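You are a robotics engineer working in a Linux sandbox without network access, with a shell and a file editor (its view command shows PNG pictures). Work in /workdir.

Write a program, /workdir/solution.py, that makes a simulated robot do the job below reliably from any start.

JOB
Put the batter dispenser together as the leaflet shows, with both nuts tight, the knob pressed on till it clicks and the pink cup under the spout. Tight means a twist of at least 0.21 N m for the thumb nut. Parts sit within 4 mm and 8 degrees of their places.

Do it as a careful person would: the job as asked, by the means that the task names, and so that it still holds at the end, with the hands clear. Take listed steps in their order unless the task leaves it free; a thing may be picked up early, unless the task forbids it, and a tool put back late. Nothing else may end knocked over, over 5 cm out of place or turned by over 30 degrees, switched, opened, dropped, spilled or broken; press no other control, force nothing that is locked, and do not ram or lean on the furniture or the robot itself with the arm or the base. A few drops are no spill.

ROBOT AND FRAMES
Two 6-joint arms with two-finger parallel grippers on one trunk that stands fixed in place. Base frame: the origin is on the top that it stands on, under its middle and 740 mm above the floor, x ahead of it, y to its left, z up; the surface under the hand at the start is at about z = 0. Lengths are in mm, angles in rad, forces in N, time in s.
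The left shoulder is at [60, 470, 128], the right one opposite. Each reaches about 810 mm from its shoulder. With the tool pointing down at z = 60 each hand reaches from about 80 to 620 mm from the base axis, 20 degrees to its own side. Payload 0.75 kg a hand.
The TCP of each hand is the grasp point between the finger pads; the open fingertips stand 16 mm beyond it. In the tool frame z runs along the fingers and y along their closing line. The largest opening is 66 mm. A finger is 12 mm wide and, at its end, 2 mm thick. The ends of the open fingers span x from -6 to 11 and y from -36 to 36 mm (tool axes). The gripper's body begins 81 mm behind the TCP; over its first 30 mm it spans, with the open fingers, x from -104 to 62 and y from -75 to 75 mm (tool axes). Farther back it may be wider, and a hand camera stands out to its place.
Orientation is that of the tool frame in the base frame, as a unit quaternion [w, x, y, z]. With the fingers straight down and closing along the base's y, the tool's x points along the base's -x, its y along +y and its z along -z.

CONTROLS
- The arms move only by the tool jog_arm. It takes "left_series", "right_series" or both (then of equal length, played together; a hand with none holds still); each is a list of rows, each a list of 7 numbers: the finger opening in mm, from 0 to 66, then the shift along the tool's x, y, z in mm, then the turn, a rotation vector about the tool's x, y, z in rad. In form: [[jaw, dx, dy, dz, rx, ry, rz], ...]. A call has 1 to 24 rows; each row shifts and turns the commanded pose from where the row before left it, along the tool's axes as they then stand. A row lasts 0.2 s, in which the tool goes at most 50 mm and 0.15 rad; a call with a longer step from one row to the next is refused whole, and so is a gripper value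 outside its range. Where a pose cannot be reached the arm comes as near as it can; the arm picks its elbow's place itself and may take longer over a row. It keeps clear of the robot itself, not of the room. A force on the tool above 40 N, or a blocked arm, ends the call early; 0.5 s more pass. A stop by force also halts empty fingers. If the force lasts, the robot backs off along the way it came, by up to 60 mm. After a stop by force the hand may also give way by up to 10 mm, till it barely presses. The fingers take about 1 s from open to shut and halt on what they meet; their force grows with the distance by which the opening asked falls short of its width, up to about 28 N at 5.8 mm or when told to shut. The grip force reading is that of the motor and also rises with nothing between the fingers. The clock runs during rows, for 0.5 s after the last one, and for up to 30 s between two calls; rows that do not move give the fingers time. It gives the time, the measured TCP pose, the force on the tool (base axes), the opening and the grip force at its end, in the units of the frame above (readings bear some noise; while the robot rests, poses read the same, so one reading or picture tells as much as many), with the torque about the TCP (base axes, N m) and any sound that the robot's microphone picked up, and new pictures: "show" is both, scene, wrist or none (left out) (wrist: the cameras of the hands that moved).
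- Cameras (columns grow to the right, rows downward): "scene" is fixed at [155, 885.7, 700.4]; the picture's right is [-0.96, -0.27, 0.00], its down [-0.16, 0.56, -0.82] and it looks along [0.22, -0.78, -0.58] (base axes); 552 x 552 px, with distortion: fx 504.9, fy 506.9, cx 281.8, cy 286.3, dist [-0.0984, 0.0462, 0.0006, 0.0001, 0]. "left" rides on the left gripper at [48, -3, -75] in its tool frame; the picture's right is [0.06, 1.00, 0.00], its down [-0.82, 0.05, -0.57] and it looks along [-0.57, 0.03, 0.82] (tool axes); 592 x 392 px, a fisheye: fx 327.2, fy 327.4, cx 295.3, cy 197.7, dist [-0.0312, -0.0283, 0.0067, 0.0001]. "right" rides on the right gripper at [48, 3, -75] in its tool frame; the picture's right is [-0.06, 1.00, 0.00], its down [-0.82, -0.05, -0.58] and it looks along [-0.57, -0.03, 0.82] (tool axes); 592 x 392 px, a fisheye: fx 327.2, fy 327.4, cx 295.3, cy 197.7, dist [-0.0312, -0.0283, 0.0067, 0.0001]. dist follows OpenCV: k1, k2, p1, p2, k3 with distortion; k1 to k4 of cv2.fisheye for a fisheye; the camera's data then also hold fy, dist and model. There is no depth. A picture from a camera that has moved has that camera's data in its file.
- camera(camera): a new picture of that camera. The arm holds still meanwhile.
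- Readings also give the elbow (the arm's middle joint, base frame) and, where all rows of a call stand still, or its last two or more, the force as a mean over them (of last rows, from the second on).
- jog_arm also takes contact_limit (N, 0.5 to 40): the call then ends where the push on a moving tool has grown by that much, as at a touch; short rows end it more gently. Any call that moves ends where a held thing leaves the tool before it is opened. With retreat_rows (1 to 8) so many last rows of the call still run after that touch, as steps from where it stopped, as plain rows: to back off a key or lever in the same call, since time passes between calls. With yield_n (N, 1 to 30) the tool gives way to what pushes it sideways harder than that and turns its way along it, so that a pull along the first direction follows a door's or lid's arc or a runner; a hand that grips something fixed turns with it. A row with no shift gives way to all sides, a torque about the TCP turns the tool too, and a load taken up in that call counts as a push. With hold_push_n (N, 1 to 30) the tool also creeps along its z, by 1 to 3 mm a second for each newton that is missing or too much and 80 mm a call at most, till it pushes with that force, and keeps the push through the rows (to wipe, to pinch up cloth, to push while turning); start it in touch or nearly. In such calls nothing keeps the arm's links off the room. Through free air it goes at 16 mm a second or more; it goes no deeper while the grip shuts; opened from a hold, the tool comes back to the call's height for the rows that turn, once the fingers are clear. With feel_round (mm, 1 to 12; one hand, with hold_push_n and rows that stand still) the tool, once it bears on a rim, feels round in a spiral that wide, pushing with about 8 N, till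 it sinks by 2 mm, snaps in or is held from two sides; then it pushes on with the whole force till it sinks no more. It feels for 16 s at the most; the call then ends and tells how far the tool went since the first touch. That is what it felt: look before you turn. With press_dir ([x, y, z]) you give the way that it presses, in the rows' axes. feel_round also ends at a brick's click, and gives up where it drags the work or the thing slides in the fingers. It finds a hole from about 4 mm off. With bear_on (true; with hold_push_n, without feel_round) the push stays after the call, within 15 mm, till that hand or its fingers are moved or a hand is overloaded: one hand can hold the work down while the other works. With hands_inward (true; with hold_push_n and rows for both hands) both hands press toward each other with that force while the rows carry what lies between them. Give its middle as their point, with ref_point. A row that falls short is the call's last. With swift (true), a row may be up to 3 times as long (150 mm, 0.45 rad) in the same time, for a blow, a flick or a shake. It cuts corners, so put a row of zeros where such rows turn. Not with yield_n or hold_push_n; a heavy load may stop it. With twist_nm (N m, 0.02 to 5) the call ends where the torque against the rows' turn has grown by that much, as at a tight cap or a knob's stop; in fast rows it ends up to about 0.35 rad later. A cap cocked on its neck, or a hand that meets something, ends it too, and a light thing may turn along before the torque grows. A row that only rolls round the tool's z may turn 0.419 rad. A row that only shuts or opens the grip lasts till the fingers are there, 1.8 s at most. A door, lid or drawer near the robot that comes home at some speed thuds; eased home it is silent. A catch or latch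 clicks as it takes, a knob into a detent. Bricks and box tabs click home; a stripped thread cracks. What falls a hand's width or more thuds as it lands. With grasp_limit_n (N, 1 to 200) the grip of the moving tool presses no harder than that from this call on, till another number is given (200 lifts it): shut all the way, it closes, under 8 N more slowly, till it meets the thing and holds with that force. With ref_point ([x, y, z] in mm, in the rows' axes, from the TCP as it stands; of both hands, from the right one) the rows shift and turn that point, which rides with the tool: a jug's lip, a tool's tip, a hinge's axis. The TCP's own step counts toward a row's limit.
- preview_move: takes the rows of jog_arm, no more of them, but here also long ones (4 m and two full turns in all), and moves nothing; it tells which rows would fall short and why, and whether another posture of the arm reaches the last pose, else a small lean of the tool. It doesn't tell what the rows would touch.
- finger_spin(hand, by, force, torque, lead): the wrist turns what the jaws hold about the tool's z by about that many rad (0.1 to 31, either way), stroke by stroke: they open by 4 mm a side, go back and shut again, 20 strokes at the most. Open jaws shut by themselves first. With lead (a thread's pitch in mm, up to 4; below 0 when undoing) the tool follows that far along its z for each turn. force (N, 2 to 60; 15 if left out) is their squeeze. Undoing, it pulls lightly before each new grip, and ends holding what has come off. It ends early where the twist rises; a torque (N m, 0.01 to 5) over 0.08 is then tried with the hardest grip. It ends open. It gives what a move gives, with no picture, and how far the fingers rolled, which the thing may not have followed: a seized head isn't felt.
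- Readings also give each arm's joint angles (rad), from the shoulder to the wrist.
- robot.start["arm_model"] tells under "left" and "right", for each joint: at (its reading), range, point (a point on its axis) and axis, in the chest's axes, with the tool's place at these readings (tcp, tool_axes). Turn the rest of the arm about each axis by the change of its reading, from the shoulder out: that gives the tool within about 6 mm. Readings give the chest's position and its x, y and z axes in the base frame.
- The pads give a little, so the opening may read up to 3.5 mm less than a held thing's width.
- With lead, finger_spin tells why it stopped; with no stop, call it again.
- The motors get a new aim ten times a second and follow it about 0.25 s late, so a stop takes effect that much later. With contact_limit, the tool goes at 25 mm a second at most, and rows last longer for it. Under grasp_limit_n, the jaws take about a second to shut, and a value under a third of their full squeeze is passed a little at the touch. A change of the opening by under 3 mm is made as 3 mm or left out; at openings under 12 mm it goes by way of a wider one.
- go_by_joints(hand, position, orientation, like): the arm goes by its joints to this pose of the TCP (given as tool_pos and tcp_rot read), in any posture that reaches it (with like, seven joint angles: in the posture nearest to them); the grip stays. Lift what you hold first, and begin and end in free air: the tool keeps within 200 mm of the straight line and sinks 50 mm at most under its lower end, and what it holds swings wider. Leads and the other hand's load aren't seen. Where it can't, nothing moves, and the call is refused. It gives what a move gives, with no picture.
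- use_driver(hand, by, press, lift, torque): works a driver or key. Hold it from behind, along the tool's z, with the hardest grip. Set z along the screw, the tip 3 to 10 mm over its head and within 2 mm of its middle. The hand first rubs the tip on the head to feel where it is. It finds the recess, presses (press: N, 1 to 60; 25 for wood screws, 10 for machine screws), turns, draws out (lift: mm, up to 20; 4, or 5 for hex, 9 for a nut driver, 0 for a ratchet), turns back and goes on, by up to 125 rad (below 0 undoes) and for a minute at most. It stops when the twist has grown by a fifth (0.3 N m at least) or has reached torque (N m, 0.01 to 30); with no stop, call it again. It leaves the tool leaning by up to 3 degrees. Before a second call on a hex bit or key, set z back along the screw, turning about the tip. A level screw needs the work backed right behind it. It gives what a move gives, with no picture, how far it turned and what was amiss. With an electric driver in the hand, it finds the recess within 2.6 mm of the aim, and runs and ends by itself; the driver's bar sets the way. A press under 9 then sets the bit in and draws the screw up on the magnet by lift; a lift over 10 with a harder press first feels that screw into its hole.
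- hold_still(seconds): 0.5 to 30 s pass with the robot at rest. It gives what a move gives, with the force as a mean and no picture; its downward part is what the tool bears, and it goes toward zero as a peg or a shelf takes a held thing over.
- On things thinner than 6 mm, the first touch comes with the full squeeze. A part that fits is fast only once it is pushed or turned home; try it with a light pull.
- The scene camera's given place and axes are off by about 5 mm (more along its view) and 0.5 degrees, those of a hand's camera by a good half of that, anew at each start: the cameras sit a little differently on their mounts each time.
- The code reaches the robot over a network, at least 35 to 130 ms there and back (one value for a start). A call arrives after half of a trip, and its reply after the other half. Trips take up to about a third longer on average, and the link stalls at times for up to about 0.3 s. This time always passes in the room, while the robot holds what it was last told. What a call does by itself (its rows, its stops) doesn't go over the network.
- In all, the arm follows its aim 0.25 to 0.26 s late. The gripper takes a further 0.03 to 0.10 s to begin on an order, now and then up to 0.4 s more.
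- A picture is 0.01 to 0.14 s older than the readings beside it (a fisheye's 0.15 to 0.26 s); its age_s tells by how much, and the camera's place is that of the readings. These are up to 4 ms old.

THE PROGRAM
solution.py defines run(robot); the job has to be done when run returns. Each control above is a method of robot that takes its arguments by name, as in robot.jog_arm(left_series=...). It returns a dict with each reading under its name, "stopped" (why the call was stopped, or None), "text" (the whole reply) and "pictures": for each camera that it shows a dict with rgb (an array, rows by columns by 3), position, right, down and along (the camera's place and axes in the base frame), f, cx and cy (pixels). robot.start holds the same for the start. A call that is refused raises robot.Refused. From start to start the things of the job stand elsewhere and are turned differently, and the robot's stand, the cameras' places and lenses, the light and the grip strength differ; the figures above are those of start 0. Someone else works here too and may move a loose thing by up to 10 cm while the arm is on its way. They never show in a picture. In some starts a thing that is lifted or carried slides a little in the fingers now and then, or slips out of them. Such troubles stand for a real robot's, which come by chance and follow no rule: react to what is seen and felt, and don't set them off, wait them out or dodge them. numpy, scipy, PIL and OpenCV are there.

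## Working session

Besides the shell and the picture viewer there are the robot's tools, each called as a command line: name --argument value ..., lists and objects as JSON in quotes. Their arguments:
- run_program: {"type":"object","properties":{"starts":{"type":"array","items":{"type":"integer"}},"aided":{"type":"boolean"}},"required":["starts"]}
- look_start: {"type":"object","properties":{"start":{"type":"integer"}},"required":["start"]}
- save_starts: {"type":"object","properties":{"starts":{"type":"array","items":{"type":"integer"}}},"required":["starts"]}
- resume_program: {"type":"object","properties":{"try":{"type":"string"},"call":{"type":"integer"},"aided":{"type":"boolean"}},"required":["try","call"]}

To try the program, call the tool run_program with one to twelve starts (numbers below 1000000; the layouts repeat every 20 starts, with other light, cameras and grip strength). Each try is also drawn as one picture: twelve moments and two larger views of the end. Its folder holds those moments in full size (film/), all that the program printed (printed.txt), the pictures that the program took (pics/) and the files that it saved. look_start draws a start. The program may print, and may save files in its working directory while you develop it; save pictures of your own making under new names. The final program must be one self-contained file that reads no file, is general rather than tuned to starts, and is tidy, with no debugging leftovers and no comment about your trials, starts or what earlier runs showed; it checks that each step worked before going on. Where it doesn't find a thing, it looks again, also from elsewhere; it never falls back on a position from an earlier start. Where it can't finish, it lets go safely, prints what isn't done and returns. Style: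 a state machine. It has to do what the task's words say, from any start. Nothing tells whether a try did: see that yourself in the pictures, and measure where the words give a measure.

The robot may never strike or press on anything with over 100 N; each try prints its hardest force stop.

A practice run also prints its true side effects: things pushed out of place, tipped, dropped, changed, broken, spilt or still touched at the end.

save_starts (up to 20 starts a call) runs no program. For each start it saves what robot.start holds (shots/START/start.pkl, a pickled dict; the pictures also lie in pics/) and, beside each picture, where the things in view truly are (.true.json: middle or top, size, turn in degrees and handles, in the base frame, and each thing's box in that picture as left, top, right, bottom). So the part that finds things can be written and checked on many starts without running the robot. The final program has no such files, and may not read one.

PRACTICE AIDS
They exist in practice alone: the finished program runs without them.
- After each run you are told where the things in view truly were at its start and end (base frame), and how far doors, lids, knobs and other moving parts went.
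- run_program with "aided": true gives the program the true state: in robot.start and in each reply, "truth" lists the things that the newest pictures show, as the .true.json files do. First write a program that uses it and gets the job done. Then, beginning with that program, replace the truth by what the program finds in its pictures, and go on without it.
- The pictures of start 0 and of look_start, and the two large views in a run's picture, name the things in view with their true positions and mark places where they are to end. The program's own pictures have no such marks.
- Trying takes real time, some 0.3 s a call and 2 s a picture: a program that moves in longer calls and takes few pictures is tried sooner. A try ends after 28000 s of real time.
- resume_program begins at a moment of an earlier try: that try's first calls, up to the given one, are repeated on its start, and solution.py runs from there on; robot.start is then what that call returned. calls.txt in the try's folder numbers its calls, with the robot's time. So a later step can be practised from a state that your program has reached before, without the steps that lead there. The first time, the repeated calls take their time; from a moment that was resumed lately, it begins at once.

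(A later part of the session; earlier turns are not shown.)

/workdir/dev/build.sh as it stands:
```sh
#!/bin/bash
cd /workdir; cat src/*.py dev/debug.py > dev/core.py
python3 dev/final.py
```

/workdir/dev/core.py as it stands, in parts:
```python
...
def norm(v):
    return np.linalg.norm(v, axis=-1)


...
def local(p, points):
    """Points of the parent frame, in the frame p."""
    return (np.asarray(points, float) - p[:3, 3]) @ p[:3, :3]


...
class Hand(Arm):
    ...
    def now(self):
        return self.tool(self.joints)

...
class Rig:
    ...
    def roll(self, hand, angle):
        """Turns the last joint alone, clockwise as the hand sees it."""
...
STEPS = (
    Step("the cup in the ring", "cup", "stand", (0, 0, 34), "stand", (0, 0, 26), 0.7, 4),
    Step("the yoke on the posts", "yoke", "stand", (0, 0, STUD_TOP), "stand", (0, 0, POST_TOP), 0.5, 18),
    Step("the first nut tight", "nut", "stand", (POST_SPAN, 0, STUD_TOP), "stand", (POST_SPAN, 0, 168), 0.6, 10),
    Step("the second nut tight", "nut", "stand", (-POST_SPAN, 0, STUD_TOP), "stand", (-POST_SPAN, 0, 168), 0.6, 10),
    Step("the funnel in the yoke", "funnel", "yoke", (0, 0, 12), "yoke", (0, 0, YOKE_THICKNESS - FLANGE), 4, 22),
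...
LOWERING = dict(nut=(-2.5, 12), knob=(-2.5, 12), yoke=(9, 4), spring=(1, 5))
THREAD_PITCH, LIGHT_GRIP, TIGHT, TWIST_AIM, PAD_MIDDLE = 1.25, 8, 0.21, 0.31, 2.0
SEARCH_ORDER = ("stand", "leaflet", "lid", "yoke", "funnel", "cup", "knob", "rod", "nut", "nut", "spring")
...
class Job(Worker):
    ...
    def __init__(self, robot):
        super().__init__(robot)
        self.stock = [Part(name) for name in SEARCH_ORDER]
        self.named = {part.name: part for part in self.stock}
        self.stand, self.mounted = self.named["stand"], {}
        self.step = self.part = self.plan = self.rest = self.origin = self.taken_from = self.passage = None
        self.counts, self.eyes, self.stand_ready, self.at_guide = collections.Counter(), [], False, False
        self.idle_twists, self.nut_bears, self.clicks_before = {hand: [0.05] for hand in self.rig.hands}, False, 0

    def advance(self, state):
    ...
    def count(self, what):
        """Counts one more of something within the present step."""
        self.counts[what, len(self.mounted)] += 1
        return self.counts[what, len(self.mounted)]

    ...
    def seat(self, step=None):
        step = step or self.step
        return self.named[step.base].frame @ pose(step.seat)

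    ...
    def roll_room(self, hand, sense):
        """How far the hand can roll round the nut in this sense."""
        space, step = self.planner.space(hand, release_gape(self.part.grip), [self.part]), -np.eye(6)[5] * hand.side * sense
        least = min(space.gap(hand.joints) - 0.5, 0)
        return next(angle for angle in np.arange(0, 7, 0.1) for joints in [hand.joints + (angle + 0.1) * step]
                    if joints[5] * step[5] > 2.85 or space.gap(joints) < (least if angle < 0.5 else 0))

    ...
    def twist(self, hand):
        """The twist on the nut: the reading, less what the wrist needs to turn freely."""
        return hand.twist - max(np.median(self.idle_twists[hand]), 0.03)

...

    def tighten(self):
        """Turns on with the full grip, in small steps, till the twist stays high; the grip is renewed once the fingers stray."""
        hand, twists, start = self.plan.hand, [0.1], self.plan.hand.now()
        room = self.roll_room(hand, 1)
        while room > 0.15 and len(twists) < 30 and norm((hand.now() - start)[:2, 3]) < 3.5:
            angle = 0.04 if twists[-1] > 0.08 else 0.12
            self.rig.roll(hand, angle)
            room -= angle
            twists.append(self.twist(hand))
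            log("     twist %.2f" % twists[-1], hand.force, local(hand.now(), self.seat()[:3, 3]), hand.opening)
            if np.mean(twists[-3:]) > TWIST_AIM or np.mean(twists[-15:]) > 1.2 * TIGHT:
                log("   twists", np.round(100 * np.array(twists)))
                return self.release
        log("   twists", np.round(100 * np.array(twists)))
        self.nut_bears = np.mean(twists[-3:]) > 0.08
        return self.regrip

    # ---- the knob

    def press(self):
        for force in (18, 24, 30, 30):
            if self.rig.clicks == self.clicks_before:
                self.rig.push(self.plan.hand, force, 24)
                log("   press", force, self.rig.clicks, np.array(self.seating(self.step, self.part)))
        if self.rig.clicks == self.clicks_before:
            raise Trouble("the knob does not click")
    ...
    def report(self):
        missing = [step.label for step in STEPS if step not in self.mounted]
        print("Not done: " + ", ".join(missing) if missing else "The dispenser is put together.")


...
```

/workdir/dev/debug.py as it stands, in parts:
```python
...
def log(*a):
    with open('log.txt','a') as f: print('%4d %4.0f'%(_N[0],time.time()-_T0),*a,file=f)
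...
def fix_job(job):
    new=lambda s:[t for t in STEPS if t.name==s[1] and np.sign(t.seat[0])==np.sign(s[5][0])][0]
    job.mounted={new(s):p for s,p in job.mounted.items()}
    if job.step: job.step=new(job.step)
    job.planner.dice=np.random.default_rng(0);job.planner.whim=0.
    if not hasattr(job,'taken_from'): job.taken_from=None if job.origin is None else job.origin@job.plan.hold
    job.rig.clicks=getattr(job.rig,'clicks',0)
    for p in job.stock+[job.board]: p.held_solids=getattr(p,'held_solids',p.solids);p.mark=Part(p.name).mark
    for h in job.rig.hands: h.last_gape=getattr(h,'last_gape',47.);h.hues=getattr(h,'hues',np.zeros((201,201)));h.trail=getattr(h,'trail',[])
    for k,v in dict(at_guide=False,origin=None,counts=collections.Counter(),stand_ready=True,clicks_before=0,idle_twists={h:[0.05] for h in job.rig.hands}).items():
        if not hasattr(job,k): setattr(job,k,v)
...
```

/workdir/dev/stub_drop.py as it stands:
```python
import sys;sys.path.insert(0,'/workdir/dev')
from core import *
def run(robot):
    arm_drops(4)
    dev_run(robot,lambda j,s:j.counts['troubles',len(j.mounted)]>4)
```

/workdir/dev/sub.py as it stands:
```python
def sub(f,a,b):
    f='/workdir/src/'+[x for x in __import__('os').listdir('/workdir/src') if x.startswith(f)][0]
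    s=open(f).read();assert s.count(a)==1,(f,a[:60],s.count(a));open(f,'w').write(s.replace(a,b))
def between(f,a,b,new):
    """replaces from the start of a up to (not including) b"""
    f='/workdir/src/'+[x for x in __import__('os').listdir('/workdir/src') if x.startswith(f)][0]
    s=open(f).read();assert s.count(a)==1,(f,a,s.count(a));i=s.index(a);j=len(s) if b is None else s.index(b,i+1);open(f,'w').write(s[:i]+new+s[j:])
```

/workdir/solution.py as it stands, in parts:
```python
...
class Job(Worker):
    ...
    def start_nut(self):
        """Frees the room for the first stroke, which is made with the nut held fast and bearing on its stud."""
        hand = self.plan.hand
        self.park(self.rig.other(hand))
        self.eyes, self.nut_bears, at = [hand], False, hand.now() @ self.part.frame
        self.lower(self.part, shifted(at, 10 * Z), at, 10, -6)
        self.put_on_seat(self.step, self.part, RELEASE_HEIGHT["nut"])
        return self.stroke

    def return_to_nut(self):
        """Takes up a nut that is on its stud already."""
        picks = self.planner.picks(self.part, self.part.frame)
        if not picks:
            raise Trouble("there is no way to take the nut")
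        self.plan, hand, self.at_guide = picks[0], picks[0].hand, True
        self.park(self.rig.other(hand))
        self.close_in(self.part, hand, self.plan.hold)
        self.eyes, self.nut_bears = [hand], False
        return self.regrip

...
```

```bash
cd /workdir; rm -f dev/resume.txt
cat > /tmp/e.py <<'E'
exec(open('/workdir/dev/sub.py').read())
between('90','    def tighten(self):','    # ---- the knob','''    def tighten(self):
        """Turns on with the full grip, in small steps, till the twist stays high. The grip is renewed once the fingers stray.
        The aim lies well over what is asked, because of the wrist's friction; it is lowered where the fingers keep slipping."""
        hand, step, twists, start = self.plan.hand, self.step, [0.1], self.plan.hand.now()
        room = self.roll_room(hand, 1)
        while room > 0.15 and len(twists) < 30 and norm((hand.now() - start)[:2, 3]) < 3.5 and self.tightness[step] < TWIST_AIM:
            angle = 0.04 if twists[-1] > 0.08 else 0.12
            self.rig.roll(hand, angle)
            room -= angle
            twists.append(self.twist(hand))
            self.tightness[step] = max(self.tightness[step], np.mean(twists[-3:]))
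            log("     twist %.2f" % twists[-1], hand.force, local(hand.now(), self.seat()[:3, 3]), hand.opening)
        log("   twists", np.round(100 * np.array(twists)))
        slips = self.count("firm grips") - 1 if self.tightness[step] > TIGHT else 0
        self.nut_bears = np.mean(twists[-3:]) > 0.08 or self.tightness[step] > TIGHT
        return self.release if self.tightness[step] >= max(TWIST_AIM - 0.04 * slips, 1.25 * TIGHT) else self.regrip

''')
sub('90','1.25, 8, 0.21, 0.31, 2.0','1.25, 8, 0.21, 0.38, 2.0')
sub('90','''        self.idle_twists, self.nut_bears, self.clicks_before = {hand: [0.05] for hand in self.rig.hands}, False, 0
''','''        self.idle_twists, self.tightness = {hand: [0.05] for hand in self.rig.hands}, dict.fromkeys(STEPS[2:4], 0.0)
        self.nut_bears, self.clicks_before = False, 0
''')
sub('90','''        print("Not done: "''','''        print("Twist measured on the nuts: %.2f and %.2f N m." % tuple(self.tightness.values()))
        print("Not done: "''')
E
python3 /tmp/e.py; sed -i "s/for k,v in dict(at_guide=False,/for k,v in dict(tightness=dict.fromkeys(STEPS[2:4],0.),at_guide=False,/" dev/debug.py; bash dev/build.sh; grep -B4 "not seen on its stud" runs/05*/log.txt runs/04*/log.txt | grep -E "follow|TROUBLE|stroke|twist" | cut -c1-200
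```

```text
unused []
undefined set()
2588 lines; longest 152
runs/055_start1196/log.txt- 354  611      twist 0.03 [-0.1 -2.3  0.3] [-0.7  2.  21.7] 30.0
runs/055_start1196/log.txt- 354  611    twists [10. -2.  1.  4. -2. -3.  2.  5.  0. -3. -3.  1. -3.  3.  6. -2.  2.  2. -1. -2.  0. -1. -2. -1.  4.  3.]
runs/055_start1196/log.txt- 359  615    follow stand 5 0.66 173 [52. 81. 76. 81. 16. 20.]
runs/055_start1196/log.txt: 359  615 TROUBLE the nut is not seen on its stud 
runs/047_start205/log.txt- 411  646 STATE stroke the second nut tight
runs/047_start205/log.txt- 412  649    stroke 2.80 twist 0.07 height 6.4 [-1.9 -7.8  6.8] [ 3.  -6.2 -1.5] [ 1.2 -5.  31.3] 30.8
runs/047_start205/log.txt- 418  653    follow stand 5 0.19 314 [18. 22. 62. 72. 23. 21.]
runs/047_start205/log.txt: 418  653 TROUBLE the nut is not seen on its stud 
```

```bash
cd /workdir; cat > /tmp/e.py <<'E'
exec(open('/workdir/dev/sub.py').read())
sub('90','''        self.eyes, self.nut_bears, at = [hand], False, hand.now() @ self.part.frame
''','''        self.eyes, self.nut_bears, self.tightness[self.step], at = [hand], False, 0.0, hand.now() @ self.part.frame
''')
sub('90','''        self.eyes, self.nut_bears = [hand], False
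''','''        self.eyes, self.nut_bears, self.tightness[self.step] = [hand], False, 0.0
''')
E
python3 /tmp/e.py; bash dev/build.sh; sed -i 's/len(j.mounted)\]>4)/len(j.mounted)]>7)/' dev/stub_drop.py; cp dev/stub_drop.py solution.py
```

```text
unused []
undefined set()
2588 lines; longest 152
```

run_program --starts '[1301,1304,1307,1310,1312,1314,1318,1319]' --aided true

```text
start 1301: the program ran to its end; ended at 2610 s after 1355 calls; force stops 0; side effects: dispenser yoke was dropped, not set down; dispenser funnel was dropped, not set down; valve rod was dropped, not set down; picture: runs/063_start1301/film.png
truly, at the start (base frame, mm): dispenser stand middle [523.0, -98.0, 97.0], turned -3.0 degrees; small pink cup middle [243.0, -313.0, 27.0], turned 55.0 degrees; funnel yoke middle [351.0, 213.0, 28.0], turned 0.0 degrees; batter funnel middle [486.0, -364.0, 80.0], turned 130.0 degrees; valve rod middle [466.0, -257.0, 105.0], turned -90.0 degrees; valve spring middle [339.0, -93.0, 26.0], turned 65.0 degrees; funnel lid middle [256.0, -132.0, 27.0], turned -94.0 degrees; thumb nut middle [163.0, -16.0, 9.0], turned -113.0 degrees; thumb nut middle [431.0, 7.0, 21.0], turned 170.0 degrees; valve knob middle [307.0, 104.0, 25.0], turned 103.0 degrees; dispenser board middle [366.0, -72.0, 20.0], turned -90.0 degrees; dispenser leaflet middle [638.0, 228.0, 133.0], turned -90.0 degrees
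truly, at the end (base frame, mm): dispenser stand middle [387.0, -19.0, 103.0], turned -74.0 degrees; small pink cup middle [387.0, -19.0, 53.0], turned 37.0 degrees; funnel yoke middle [387.0, -19.0, 176.0], turned 106.0 degrees; batter funnel middle [386.0, -19.0, 151.0], turned 85.0 degrees; valve rod middle [386.0, -19.0, 177.0], turned 44.0 degrees; funnel lid middle [387.0, -19.0, 226.0], turned -79.0 degrees; thumb nut middle [413.0, -110.0, 188.0], turned -168.0 degrees; thumb nut middle [361.0, 73.0, 188.0], turned 155.0 degrees; valve knob middle [387.0, -19.0, 273.0], turned 90.0 degrees; dispenser leaflet middle [639.0, 231.0, 133.0], turned -90.0 degrees; steamer cloth middle [472.0, -635.0, 27.0], its own corners [[395.0, -582.0, 3.0], [361.0, -687.0, 2.0], [506.0, -707.0, 0.0], [500.0, -497.0, 47.0]], 25% lying open
Trouble in pick: the spring is not where it was
Trouble in approach: dropped on purpose
Trouble in approach: dropped on purpose
Trouble in next_step: the nut is not in sight
Trouble in approach: dropped on purpose
Trouble in choose_grasp: there is no way to take the funnel
Trouble in pick: the funnel has slipped
Trouble in approach: dropped on purpose
Twist measured on the nuts: 0.40 and 0.42 N m.
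The dispenser is put together.

start 1304: the program ran to its end; ended at 2593 s after 1280 calls; force stops 0; side effects: none; picture: runs/063_start1304/film.png
truly, at the start (base frame, mm): dispenser stand middle [458.0, 41.0, 103.0], turned -92.0 degrees; small pink cup middle [333.0, -25.0, 27.0], turned -166.0 degrees; funnel yoke middle [350.0, 313.0, 28.0], turned 0.0 degrees; batter funnel middle [465.0, -296.0, 80.0], turned -17.0 degrees; valve rod middle [464.0, -158.0, 105.0], turned -90.0 degrees; valve spring middle [361.0, -211.0, 26.0], turned 32.0 degrees; funnel lid middle [198.0, -172.0, 26.0], turned -10.0 degrees; thumb nut middle [210.0, 215.0, 21.0], turned -122.0 degrees; thumb nut middle [375.0, 213.0, 21.0], turned -105.0 degrees; valve knob middle [318.0, 128.0, 25.0], turned 10.0 degrees; dispenser board middle [365.0, 28.0, 20.0], turned -90.0 degrees; dispenser leaflet middle [638.0, 328.0, 133.0], turned -90.0 degrees
truly, at the end (base frame, mm): dispenser stand middle [335.0, -3.0, 103.0], turned -83.0 degrees; small pink cup middle [335.0, -1.0, 53.0], turned -177.0 degrees; funnel yoke middle [335.0, -3.0, 176.0], turned -83.0 degrees; batter funnel middle [334.0, -3.0, 151.0], turned 22.0 degrees; valve rod middle [335.0, -3.0, 177.0], turned -90.0 degrees; funnel lid middle [335.0, -4.0, 226.0], turned 13.0 degrees; thumb nut middle [347.0, -97.0, 188.0], turned -63.0 degrees; thumb nut middle [323.0, 91.0, 188.0], turned -141.0 degrees; valve knob middle [335.0, -3.0, 273.0], turned 16.0 degrees; steamer cloth middle [473.0, -535.0, 27.0], its own corners [[395.0, -482.0, 3.0], [362.0, -587.0, 2.0], [506.0, -606.0, 0.0], [500.0, -397.0, 47.0]], 25% lying open; dispenser leaflet middle [638.0, 328.0, 133.0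], turned -90.0 degrees
Trouble in approach: dropped on purpose
Trouble in approach: dropped on purpose
Trouble in search_guide: the yoke is not in sight
Trouble in put_by: dropped on purpose
Trouble in choose_grasp: there is no way to take the nut
Trouble in choose_grasp: there is no way to take the nut
Trouble in approach: dropped on purpose
Twist measured on the nuts: 0.40 and 0.38 N m.
The dispenser is put together.

start 1307: the program ran to its end; ended at 2793 s after 1425 calls; force stops 0; side effects: none; picture: runs/063_start1307/film.png
truly, at the start (base frame, mm): dispenser stand middle [240.0, 15.0, 97.0], turned 10.0 degrees; small pink cup middle [478.0, -55.0, 27.0], turned 84.0 degrees; funnel yoke middle [351.0, 313.0, 28.0], turned 0.0 degrees; batter funnel middle [369.0, -257.0, 80.0], turned -160.0 degrees; valve rod middle [466.0, -157.0, 105.0], turned -90.0 degrees; valve spring middle [229.0, -162.0, 26.0], turned -19.0 degrees; funnel lid middle [219.0, -272.0, 27.0], turned -123.0 degrees; thumb nut middle [208.0, 206.0, 21.0], turned 63.0 degrees; thumb nut middle [448.0, 88.0, 21.0], turned -99.0 degrees; valve knob middle [589.0, 80.0, 13.0], turned 121.0 degrees; dispenser board middle [366.0, 28.0, 20.0], turned -90.0 degrees; dispenser leaflet middle [647.0, 343.0, 133.0], turned -91.0 degrees
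truly, at the end (base frame, mm): dispenser stand middle [308.0, 16.0, 103.0], turned 80.0 degrees; small pink cup middle [308.0, 16.0, 53.0], turned 137.0 degrees; funnel yoke middle [307.0, 16.0, 176.0], turned -100.0 degrees; batter funnel middle [308.0, 17.0, 151.0], turned -133.0 degrees; valve rod middle [308.0, 17.0, 177.0], turned -171.0 degrees; funnel lid middle [308.0, 18.0, 226.0], turned 164.0 degrees; thumb nut middle [292.0, -78.0, 188.0], turned -90.0 degrees; thumb nut middle [323.0, 109.0, 188.0], turned -155.0 degrees; valve knob middle [658.0, 33.0, 13.0], turned 122.0 degrees; dispenser board middle [366.0, 28.0, 20.0], turned -90.0 degrees; dispenser leaflet middle [647.0, 343.0, 133.0], turned -91.0 degrees
Trouble in approach: dropped on purpose
Trouble in pick: the fingers missed the rod
Trouble in approach: the rod has slipped
Trouble in approach: dropped on purpose
Trouble in approach: dropped on purpose
Trouble in pick: the knob is not where it was
Trouble in choose_grasp: there is no way to take the knob
Trouble in choose_grasp: there is no way to take the knob
Trouble in choose_grasp: there is no way to take the knob
Trouble in choose_grasp: there is no way to take the knob
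Trouble in choose_grasp: there is no way to take the knob
Trouble in choose_grasp: there is no way to take the knob
Trouble in choose_grasp: there is no way to take the knob

start 1310: the program ran to its end; ended at 2158 s after 1141 calls; force stops 0; side effects: none; picture: runs/063_start1310/film.png
truly, at the start (base frame, mm): dispenser stand middle [241.0, 48.0, 103.0], turned -96.0 degrees; small pink cup middle [406.0, -175.0, 27.0], turned 171.0 degrees; funnel yoke middle [351.0, 313.0, 28.0], turned 0.0 degrees; batter funnel middle [589.0, 4.0, 36.0], turned -98.0 degrees; valve rod middle [466.0, -157.0, 105.0], turned -90.0 degrees; valve spring middle [346.0, 50.0, 26.0], turned -52.0 degrees; funnel lid middle [473.0, -318.0, 27.0], turned -75.0 degrees; thumb nut middle [197.0, 216.0, 14.0], turned 69.0 degrees; thumb nut middle [404.0, 126.0, 21.0], turned 124.0 degrees; valve knob middle [459.0, 196.0, 25.0], turned -115.0 degrees; dispenser board middle [366.0, 28.0, 20.0], turned -90.0 degrees; dispenser leaflet middle [642.0, 323.0, 133.0], turned -90.0 degrees
truly, at the end (base frame, mm): dispenser stand middle [282.0, 11.0, 103.0], turned -87.0 degrees; small pink cup middle [280.0, 12.0, 53.0], turned 160.0 degrees; funnel yoke middle [282.0, 10.0, 176.0], turned -87.0 degrees; batter funnel middle [282.0, 11.0, 151.0], turned -75.0 degrees; valve rod middle [282.0, 11.0, 177.0], turned -59.0 degrees; funnel lid middle [282.0, 11.0, 226.0], turned -17.0 degrees; thumb nut middle [287.0, -84.0, 188.0], turned 38.0 degrees; thumb nut middle [276.0, 106.0, 188.0], turned 80.0 degrees; valve knob middle [282.0, 11.0, 273.0], turned -140.0 degrees; steamer cloth middle [472.0, -535.0, 27.0], its own corners [[395.0, -482.0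, 3.0], [361.0, -587.0, 2.0], [506.0, -607.0, 0.0], [500.0, -397.0, 47.0]], 25% lying open; dispenser leaflet middle [642.0, 323.0, 133.0], turned -90.0 degrees
Trouble in approach: dropped on purpose
Trouble in approach: dropped on purpose
Trouble in approach: dropped on purpose
Trouble in approach: dropped on purpose
Twist measured on the nuts: 0.39 and 0.39 N m.
The dispenser is put together.

start 1312: the program ran to its end; ended at 2207 s after 1170 calls; force stops 0; side effects: none; picture: runs/063_start1312/film.png
truly, at the start (base frame, mm): dispenser stand middle [510.0, -16.0, 97.0], turned 2.0 degrees; small pink cup middle [212.0, -40.0, 27.0], turned -7.0 degrees; funnel yoke middle [351.0, 313.0, 28.0], turned 0.0 degrees; batter funnel middle [428.0, -303.0, 80.0], turned -132.0 degrees; valve rod middle [466.0, -157.0, 105.0], turned -90.0 degrees; valve spring middle [300.0, -347.0, 26.0], turned -26.0 degrees; funnel lid middle [207.0, -298.0, 27.0], turned -169.0 degrees; thumb nut middle [179.0, 251.0, 9.0], turned 105.0 degrees; thumb nut middle [278.0, 200.0, 21.0], turned 45.0 degrees; valve knob middle [503.0, 248.0, 25.0], turned 54.0 degrees; dispenser board middle [366.0, 28.0, 20.0], turned -90.0 degrees
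truly, at the end (base frame, mm): dispenser stand middle [359.0, -5.0, 103.0], turned 72.0 degrees; small pink cup middle [359.0, -5.0, 53.0], turned 9.0 degrees; funnel yoke middle [359.0, -6.0, 176.0], turned -108.0 degrees; batter funnel middle [359.0, -5.0, 151.0], turned -115.0 degrees; valve rod middle [359.0, -6.0, 177.0], turned -81.0 degrees; funnel lid middle [359.0, -6.0, 226.0], turned -151.0 degrees; thumb nut middle [330.0, -96.0, 188.0], turned -47.0 degrees; thumb nut middle [388.0, 85.0, 188.0], turned 51.0 degrees; valve knob middle [359.0, -7.0, 273.0], turned 19.0 degrees; steamer cloth middle [472.0, -535.0, 27.0], its own corners [[395.0, -482.0, 3.0], [361.0, -587.0, 2.0], [506.0, -607.0, 0.0], [500.0, -397.0, 47.0]], 25% lying open; dispenser leaflet middle [638.0, 328.0, 133.0], turned -90.0 degrees
Trouble in approach: dropped on purpose
Trouble in put_by: dropped on purpose
Trouble in approach: dropped on purpose
Trouble in approach: dropped on purpose
Twist measured on the nuts: 0.39 and 0.40 N m.
The dispenser is put together.

start 1314: the program ran to its end; ended at 2000 s after 1030 calls; force stops 0; side effects: valve rod was dropped, not set down; dispenser funnel was dropped, not set down; dispenser yoke was dropped, not set down; picture: runs/063_start1314/film.png
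truly, at the start (base frame, mm): dispenser stand middle [281.0, -22.0, 103.0], turned -90.0 degrees; small pink cup middle [408.0, -90.0, 27.0], turned -168.0 degrees; funnel yoke middle [301.0, 263.0, 28.0], turned 0.0 degrees; batter funnel middle [450.0, -338.0, 80.0], turned -39.0 degrees; valve rod middle [416.0, -207.0, 105.0], turned -90.0 degrees; valve spring middle [411.0, 16.0, 26.0], turned 103.0 degrees; funnel lid middle [229.0, -250.0, 27.0], turned 28.0 degrees; thumb nut middle [119.0, 159.0, 9.0], turned 144.0 degrees; thumb nut middle [396.0, 153.0, 21.0], turned 5.0 degrees; valve knob middle [349.0, 146.0, 25.0], turned -170.0 degrees; dispenser board middle [316.0, -22.0, 20.0], turned -90.0 degrees; dispenser leaflet middle [594.0, 285.0, 133.0], turned -89.0 degrees
truly, at the end (base frame, mm): dispenser stand middle [282.0, -20.0, 103.0], turned -89.0 degrees; small pink cup middle [282.0, -18.0, 53.0], turned -149.0 degrees; funnel yoke middle [282.0, -20.0, 176.0], turned -89.0 degrees; batter funnel middle [282.0, -19.0, 151.0], turned -32.0 degrees; valve rod middle [282.0, -20.0, 177.0], turned -34.0 degrees; funnel lid middle [282.0, -20.0, 226.0], turned 96.0 degrees; thumb nut middle [282.0, -115.0, 188.0], turned 104.0 degrees; thumb nut middle [281.0, 75.0, 188.0], turned -36.0 degrees; valve knob middle [282.0, -21.0, 273.0], turned 143.0 degrees; steamer cloth middle [422.0, -585.0, 27.0], its own corners [[345.0, -532.0, 3.0], [311.0, -637.0, 2.0], [456.0, -657.0, 0.0], [450.0, -447.0, 47.0]], 25% lying open; dispenser leaflet middle [594.0, 285.0, 133.0], turned -89.0 degrees
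Trouble in approach: dropped on purpose
Trouble in approach: dropped on purpose
Trouble in approach: dropped on purpose
Trouble in approach: dropped on purpose
Twist measured on the nuts: 0.40 and 0.38 N m.
The dispenser is put together.

start 1318: the program ran to its end; ended at 2586 s after 1243 calls; force stops 0; side effects: none; picture: runs/063_start1318/film.png
truly, at the start (base frame, mm): dispenser stand middle [262.0, -13.0, 103.0], turned -40.0 degrees; small pink cup middle [397.0, -186.0, 27.0], turned 63.0 degrees; funnel yoke middle [351.0, 263.0, 28.0], turned 0.0 degrees; batter funnel middle [483.0, -72.0, 80.0], turned 0.0 degrees; valve rod middle [466.0, -207.0, 105.0], turned -90.0 degrees; valve spring middle [497.0, -176.0, 26.0], turned -115.0 degrees; funnel lid middle [344.0, -326.0, 27.0], turned 70.0 degrees; thumb nut middle [192.0, 167.0, 11.0], turned -161.0 degrees; thumb nut middle [409.0, 147.0, 21.0], turned -167.0 degrees; valve knob middle [490.0, 145.0, 25.0], turned -78.0 degrees; dispenser board middle [366.0, -22.0, 20.0], turned -90.0 degrees; dispenser leaflet middle [638.0, 278.0, 133.0], turned -90.0 degrees
truly, at the end (base frame, mm): dispenser stand middle [295.0, -3.0, 103.0], turned -79.0 degrees; small pink cup middle [295.0, -3.0, 53.0], turned 90.0 degrees; funnel yoke middle [295.0, -3.0, 176.0], turned -79.0 degrees; batter funnel middle [295.0, -3.0, 151.0], turned 10.0 degrees; valve rod middle [295.0, -3.0, 177.0], turned -19.0 degrees; valve spring middle [380.0, -23.0, 19.0], turned 10.0 degrees; funnel lid middle [344.0, -326.0, 27.0], turned 70.0 degrees; thumb nut middle [277.0, 90.0, 188.0], turned -93.0 degrees; thumb nut middle [314.0, -96.0, 188.0], turned 105.0 degrees; valve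 knob middle [490.0, 145.0, 25.0], turned -78.0 degrees; dispenser board middle [366.0, -22.0, 20.0], turned -90.0 degrees; dispenser leaflet middle [638.0, 278.0, 133.0], turned -90.0 degrees; steamer board middle [496.0, 0.0, -324.0], turned -90.0 degrees; steamer cloth middle [472.0, -585.0, 27.0], its own corners [[395.0, -532.0, 3.0], [361.0, -637.0, 2.0], [506.0, -657.0, 0.0], [500.0, -447.0, 47.0]], 25% lying open
Trouble in approach: dropped on purpose
Trouble in approach: dropped on purpose
Trouble in search_guide: the rod is not in sight
Trouble in approach: dropped on purpose
Trouble in choose_grasp: there is no way to take the spring
Trouble in choose_grasp: there is no way to take the spring
Trouble in choose_grasp: there is no way to take the spring
Trouble in choose_grasp: there is no way to take the spring
Trouble in choose_grasp: there is no way to take the spring
Trouble in choose_grasp: there is no way to take the spring
Trouble in choose_grasp: there is no way to take the spring

start 1319: the program ran to its end; ended at 2458 s after 1266 calls; force stops 0; side effects: none; picture: runs/063_start1319/film.png
truly, at the start (base frame, mm): dispenser stand middle [530.0, -47.0, 97.0], turned 171.0 degrees; small pink cup middle [228.0, -172.0, 27.0], turned -166.0 degrees; funnel yoke middle [351.0, 313.0, 28.0], turned 0.0 degrees; batter funnel middle [427.0, -331.0, 80.0], turned 93.0 degrees; valve rod middle [466.0, -157.0, 105.0], turned -90.0 degrees; valve spring middle [391.0, -251.0, 26.0], turned 21.0 degrees; funnel lid middle [227.0, -301.0, 27.0], turned 0.0 degrees; thumb nut middle [254.0, 117.0, 21.0], turned 122.0 degrees; thumb nut middle [497.0, 244.0, 21.0], turned 90.0 degrees; valve knob middle [366.0, 220.0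, 25.0], turned 19.0 degrees; dispenser board middle [366.0, 28.0, 20.0], turned -90.0 degrees; dispenser leaflet middle [638.0, 328.0, 133.0], turned -90.0 degrees
truly, at the end (base frame, mm): dispenser stand middle [355.0, 0.0, 103.0], turned 76.0 degrees; small pink cup middle [356.0, -2.0, 53.0], turned -60.0 degrees; funnel yoke middle [355.0, -1.0, 176.0], turned -104.0 degrees; batter funnel middle [356.0, 0.0, 151.0], turned 118.0 degrees; valve rod middle [356.0, -1.0, 177.0], turned -58.0 degrees; funnel lid middle [357.0, -1.0, 226.0], turned 156.0 degrees; thumb nut middle [332.0, -92.0, 188.0], turned 87.0 degrees; thumb nut middle [379.0, 92.0, 188.0], turned 63.0 degrees; valve knob middle [356.0, -2.0, 273.0], turned -9.0 degrees; steamer cloth middle [473.0, -535.0, 27.0], its own corners [[395.0, -482.0, 3.0], [362.0, -587.0, 2.0], [506.0, -606.0, 0.0], [500.0, -397.0, 47.0]], 25% lying open; dispenser leaflet middle [638.0, 328.0, 133.0], turned -90.0 degrees
Trouble in approach: dropped on purpose
Trouble in approach: dropped on purpose
Trouble in approach: dropped on purpose
Trouble in approach: dropped on purpose
Twist measured on the nuts: 0.39 and 0.40 N m.
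The dispenser is put together.
```

```bash
cd /workdir; cp final.py solution.py; grep -E "twists" runs/063_*/log.txt | cut -c1-220
```

```text
runs/063_start1301/log.txt: 632 1006    twists [10.  6. 18. 18. 21. 27. 27. 27. 34. 42. 46.]
runs/063_start1301/log.txt: 869 1314    twists [10.  0.  1.  1.  3.  2. -1. -1.  6. 17. 15. 21. 22. 24. 29. 32. 36. 35. 28. 25. 23. 15. 17. 14. 23. 32. 44. 49.]
runs/063_start1304/log.txt: 588 1016    twists [10. 15. 15. 21. 19. 25. 32. 34. 30. 27. 27. 18. 15. 21. 30. 35. 38. 47.]
runs/063_start1304/log.txt:1005 2670    twists [10. 11. 16. 19. 21. 25. 21. 18. 15. 21. 25. 26. 37. 38. 40.]
runs/063_start1307/log.txt: 379  635    twists [10.  8. 15. 21. 22. 26. 27. 33. 35. 37. 35. 38. 32. 29. 26. 26. 18. 16. 13. 24. 38.]
runs/063_start1307/log.txt: 399  658    twists [10. 35. 37. 32. 29. 22. 21. 12. 19. 29. 32. 41. 47.]
runs/063_start1307/log.txt: 615  940    twists [10. 19. 23. 27. 26. 37. 37. 43.]
runs/063_start1310/log.txt: 522  866    twists [10. 17. 16. 18. 24. 26. 37. 36. 38. 33. 46.]
runs/063_start1310/log.txt: 709 1107    twists [10. 20. 25. 27. 34. 38. 44.]
runs/063_start1312/log.txt: 465  791    twists [10.  3. -3.  4.  1.  4.  4.  2.  2.  1.  8. 18. 14. 20. 28. 27. 28. 36. 40. 42.]
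runs/063_start1312/log.txt: 746 1119    twists [10.  7. 12. 16. 17. 21. 23. 28. 28. 37. 37. 45.]
runs/063_start1314/log.txt: 379  711    twists [10. -4.  1.  2.  2. -2. -1. -1. -0.  1.  2.  5.  2.  6. 12. 13. 12. 14. 18. 24. 25. 32. 36. 38. 46.]
runs/063_start1314/log.txt: 572  966    twists [10. 10. 11. 17. 18. 17. 10. 26. 25. 28. 35. 35. 37. 43.]
runs/063_start1318/log.txt: 430  745    twists [10.  4.  1.  2.  3. -2.  2. -2.  1. -1.  3.  1. -1.  1.  1. -2.  5.  5. 16. 19. 19. 22. 28. 27. 35. 40. 38. 35. 50.]
runs/063_start1318/log.txt: 632  997    twists [10. 13. 16. 20. 20. 24. 29. 27. 35. 35. 42. 44.]
runs/063_start1319/log.txt: 656 1066    twists [10.  2.  3. -1.  7. 10. 11. 12. 15. 23. 23. 25. 27. 33. 41. 37. 35. 29. 24. 27. 19. 18. 13. 22. 30. 40. 47.]
runs/063_start1319/log.txt: 843 1313    twists [10. 17. 22. 27. 28. 29. 36. 35. 33. 30. 30. 23. 19. 18. 14. 21. 26. 48. 46.]
```

```bash
cd /workdir; cmp final.py solution.py && echo "solution = final"; ls runs | tail -9; grep -v bonus runs/063_start1318/log.txt | grep -n -A40 "DROP spring" | cut -c1-170 | head -70; ls runs/063_start1318/states | tail -12; ls runs/063_start1307/states | tail -6
```

```text
solution = final
062_start1213
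063_start1301
063_start1304
063_start1307
063_start1310
063_start1312
063_start1314
063_start1318
063_start1319
574: 897 1436 DROP spring 10 of 12
575- 898 1442   <jog_arm> None heard: thud
576- 899 1442 TROUBLE dropped on purpose 
577- 899 1442 STATE recover the spring over the rod
578- 901 1444 STATE survey the spring over the rod
579- 944 1497    board [363.6 -23.7   0. ] [-0.  -0.   0.1] deg (np.float64(0.8063211125158027), 3955)
580- 944 1511    follow stand 5 0.8 2849 [ 90.  70.  90.  77.  96.  89.   0.  82.  82.  72.  79.  87.  66.  95.  65.   0.  77.  85.  55.  63.   0.  93.   0.  65.   0.  72
581-  75. 100.  89.   0.  90.   0.  77.  80.  80.  89.   0.  70.   0.  85.   0.  95.  72.  69.  75.  92.  77.   0.  76.   0.   0.   0.   0.   0.   0.   0.   0.   0.   0. 
582-   0.   0.   0.  65.  64.  67.  71.   0.  73.   0.  73.   0.  84.  81.  83. 100.   0.  84.   0.  94.   0.  59.  71.  75.  96.   0.  44.   0.  81.   0.   0.  86.  79. 
583-   0.  68.  55.   0.   0.  67.   0.  55.   0.  87.  87.  85.  93.  86.  79.  94.  98.  58.  87.  63.  82.  72.  83.  79.  83. 100.  69.]
584- 944 1526 STATE next_step the spring over the rod
585- 944 1526 STATE search_guide the spring over the rod
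586- 952 1553 STATE next_step the spring over the rod
587- 957 1567    levelled 0.54 -> 0.55
588- 957 1567 STATE assess the spring over the rod
589- 957 1567 STATE choose_grasp the spring over the rod
590- 957 1597 TROUBLE there is no way to take the spring 
591- 957 1597 STATE recover the spring over the rod
592- 957 1597 STATE survey the spring over the rod
593- 999 1664    board [363.4 -23.5  -0.1] [-0.   0.   0.1] deg (np.float64(0.8001557228133922), 3853)
594- 999 1668    follow stand 5 0.8 2674 [ 73.  90.  82. 100.  91.  85.   0.  79. 100.  81.  67.  78.  86.  83.  58.   0.  79.  82.  49.   0.  57.   0.  59.  56.   0.  54
595-   0.  93.  93.   0.  72.   0.  72.  72.  86.   0.  79.  87.   0.  64.   0.  70.  72.  78.   0.  88.   0.   0.  80.   0.  73.  83.   0.   0.   0.   0.   0.   0.   0. 
596-   0.   0.   0.  69.  71.  75.   0.  73.   0.   0.  14.   0.  85.  88.  94.   0.  82. 100.   0. 100.   0.  73.  74.  90.   0.  69.  91.   0.  88.   0.  94.  75.   0. 
597-  85.  63.   0.   0.   0.   0.   0.   0.   0.  72.  81.  90.  84.  76.  86.  96. 100.  53.  67.  82.  72.  81.  72.  87.  84.  99.  59.]
598- 999 1673 STATE next_step the spring over the rod
599-1003 1687    levelled 0.66 -> 0.63
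600-1003 1687 STATE assess the spring over the rod
601-1003 1687 STATE choose_grasp the spring over the rod
602-1003 1704 TROUBLE there is no way to take the spring 
603-1003 1704 STATE recover the spring over the rod
604-1003 1704 STATE survey the spring over the rod
605-1047 1768    board [363.3 -23.6  -0. ] [0.  0.  0.1] deg (np.float64(0.8224392687202604), 3993)
606-1047 1774    follow stand 5 0.79 2744 [ 88.  73.  93.  77.  95.  88.   0.  84.  84.  73.  77.  92.  55.  84.  80.   0.  70.  66.  59.  64.   0.   0.  39.  48.   0.  8
607-  67. 100.  86.   0.  81.   0.  79.  79.  99.  89.  76.  86.   0.  82.   0.  78.  60.  61.  80.  78.   0.   0.  76.   0.   0.   0.   0.   0.   0.   0.   0.   0.   0. 
608-   0.   0.   0.  62.  51.  51.  71.  62.  84.   0.  72.   0.  88.  80.  85.  80.   0.  86.   0.  88.   0.  65.  74.  81.  87.  93.  47.   0.  89.   0.   0.  87.  74. 
609-  75.  61.  37.   0.   0.  60.   0.  68.   0.  93.  84.  83.  91.  87.  88.  96. 100.  62.  89.  66.  87.  74.  89.  78.  85. 100.  57.]
610-1047 1784 STATE next_step the spring over the rod
611-1051 1800    levelled 0.59 -> 0.60
612-1051 1800 STATE assess the spring over the rod
613-1051 1800 STATE choose_grasp the spring over the rod
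614-1051 1817 TROUBLE there is no way to take the spring 
1147_choose_grasp.pkl
1147_recover.pkl
1147_survey.pkl
1191_next_step.pkl
1195_assess.pkl
1195_choose_grasp.pkl
1195_recover.pkl
1195_survey.pkl
1239_next_step.pkl
1243_assess.pkl
1243_choose_grasp.pkl
1243_recover.pkl
1377_recover.pkl
1377_survey.pkl
1421_next_step.pkl
1425_assess.pkl
1425_choose_grasp.pkl
1425_recover.pkl
```

View /workdir/runs/063_start1318/film.png

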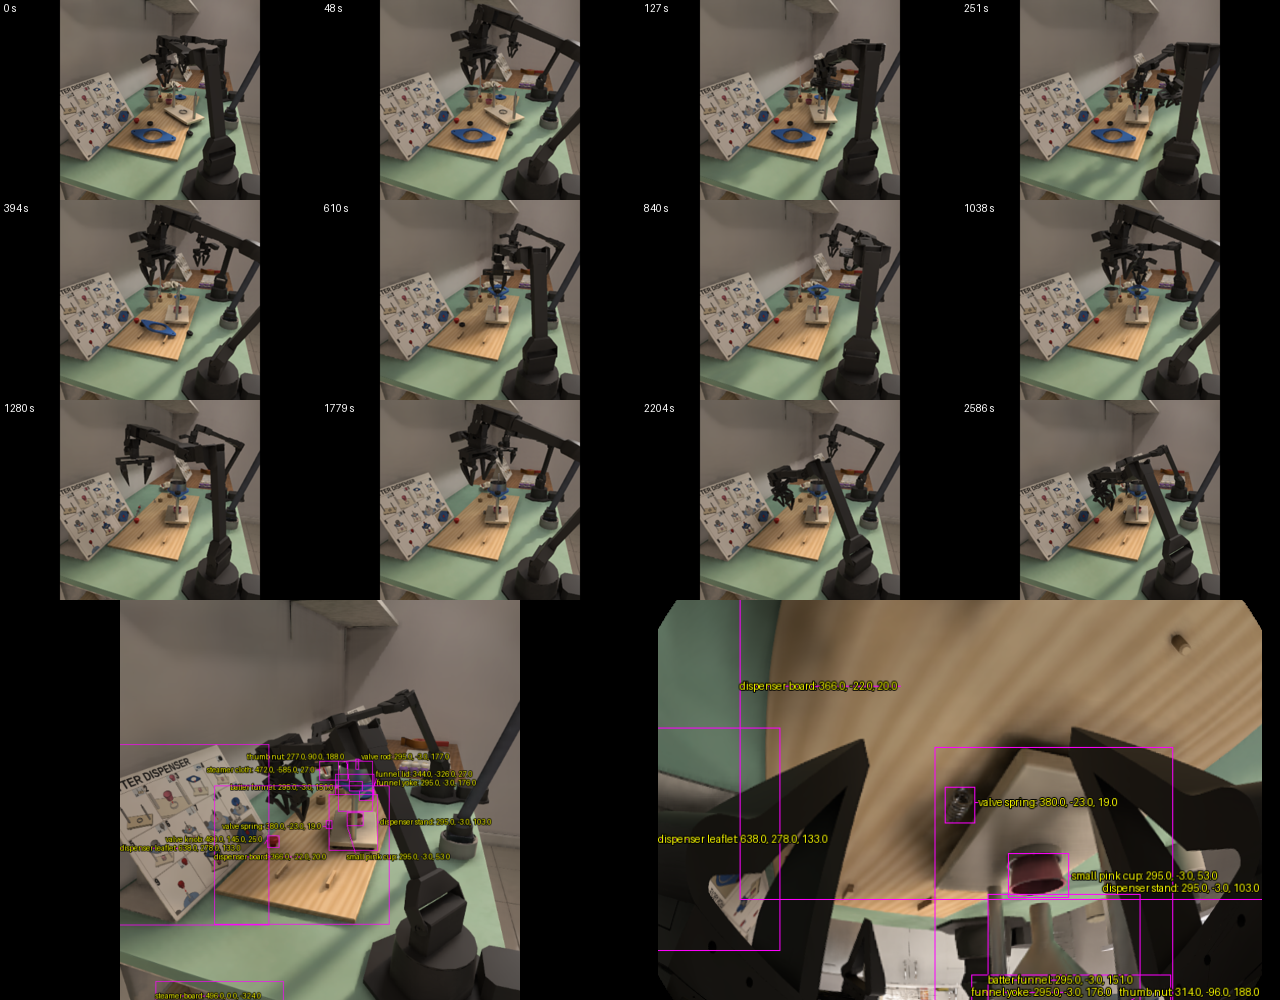

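```bash
cd /workdir; cmp solution.py final.py && echo same; wc -l solution.py; ls runs | tail -20; cat dev/ld.py; cat dev/build.sh
```

```text
same
2587 solution.py
059_start1216
059_start1217
060_start2003
060_start2004
060_start2005
060_start2006
060_start2007
060_start2010
060_start2014
060_start2015
061_start1213
062_start1213
063_start1301
063_start1304
063_start1307
063_start1310
063_start1312
063_start1314
063_start1318
063_start1319
import sys,glob,os,pickle
sys.path.insert(0,'/workdir/dev');os.chdir('/tmp')
import core
from core import *
core.log=lambda *a:print(*a)
def ld(run,n):
    f=sorted(glob.glob('/workdir/runs/%s*/states/%s*'%(run,n)))[-1];job,name,_=load_job(f);fix_job(job)
    return job
def big(j,v,parts,c,s=5,H=270):
    im=cv2.resize((255*(v.rgb[...,::-1]/255.)**0.55).astype(np.uint8),None,fx=s,fy=s,interpolation=cv2.INTER_CUBIC)
    for q in parts:
        P,uv,n=j.world.visible(v,q)
        if len(P):
            r,g=v.edges(uv,n,1);ok=(abs(r)<0.9)&(g>3)
            for u,o in zip((uv+.5)*s-.5,ok): cv2.circle(im,tuple(int(x) for x in np.round(u*16)),20,(0,255,0) if o else (0,0,255),-1,cv2.LINE_AA,4)
    x,y=(np.clip(v.project(c),0,[591,391])*s).astype(int);pad=cv2.copyMakeBorder(im,H,H,H,H,0)
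    return pad[y:y+2*H,x:x+2*H][::-1,::-1]
import json
def pic_views(rig,folder,a=1,b=1e9,opening=66.):
    out=[]
    for f in sorted(glob.glob(folder+'/pics/*.json'),key=lambda f:int(os.path.basename(f).split('_')[0])):
        n,h=os.path.basename(f)[:-5].split('_');n=int(n)
        if h=='scene' or not a<=n<=b: continue
        p=json.load(open(f));p['rgb']=cv2.imread(f[:-5]+'.png')[...,::-1].copy();hand=getattr(rig,h)
        tool=camera_pose(p)@inverse(hand.nominal_mount)
        q=min(hand.postures(tool,False) ,key=discomfort)
        q=hand.read_posture(q,tool[:3,3],tool[:3,:3],(0.05,0.0001))
        v=View(p,hand,{hand:q,rig.other(hand):rig.other(hand).home},{h:opening for h in rig.hands});v.n=n;out.append(v)
    return out
#!/bin/bash
cd /workdir; cat src/*.py dev/debug.py > dev/core.py
python3 dev/final.py
```

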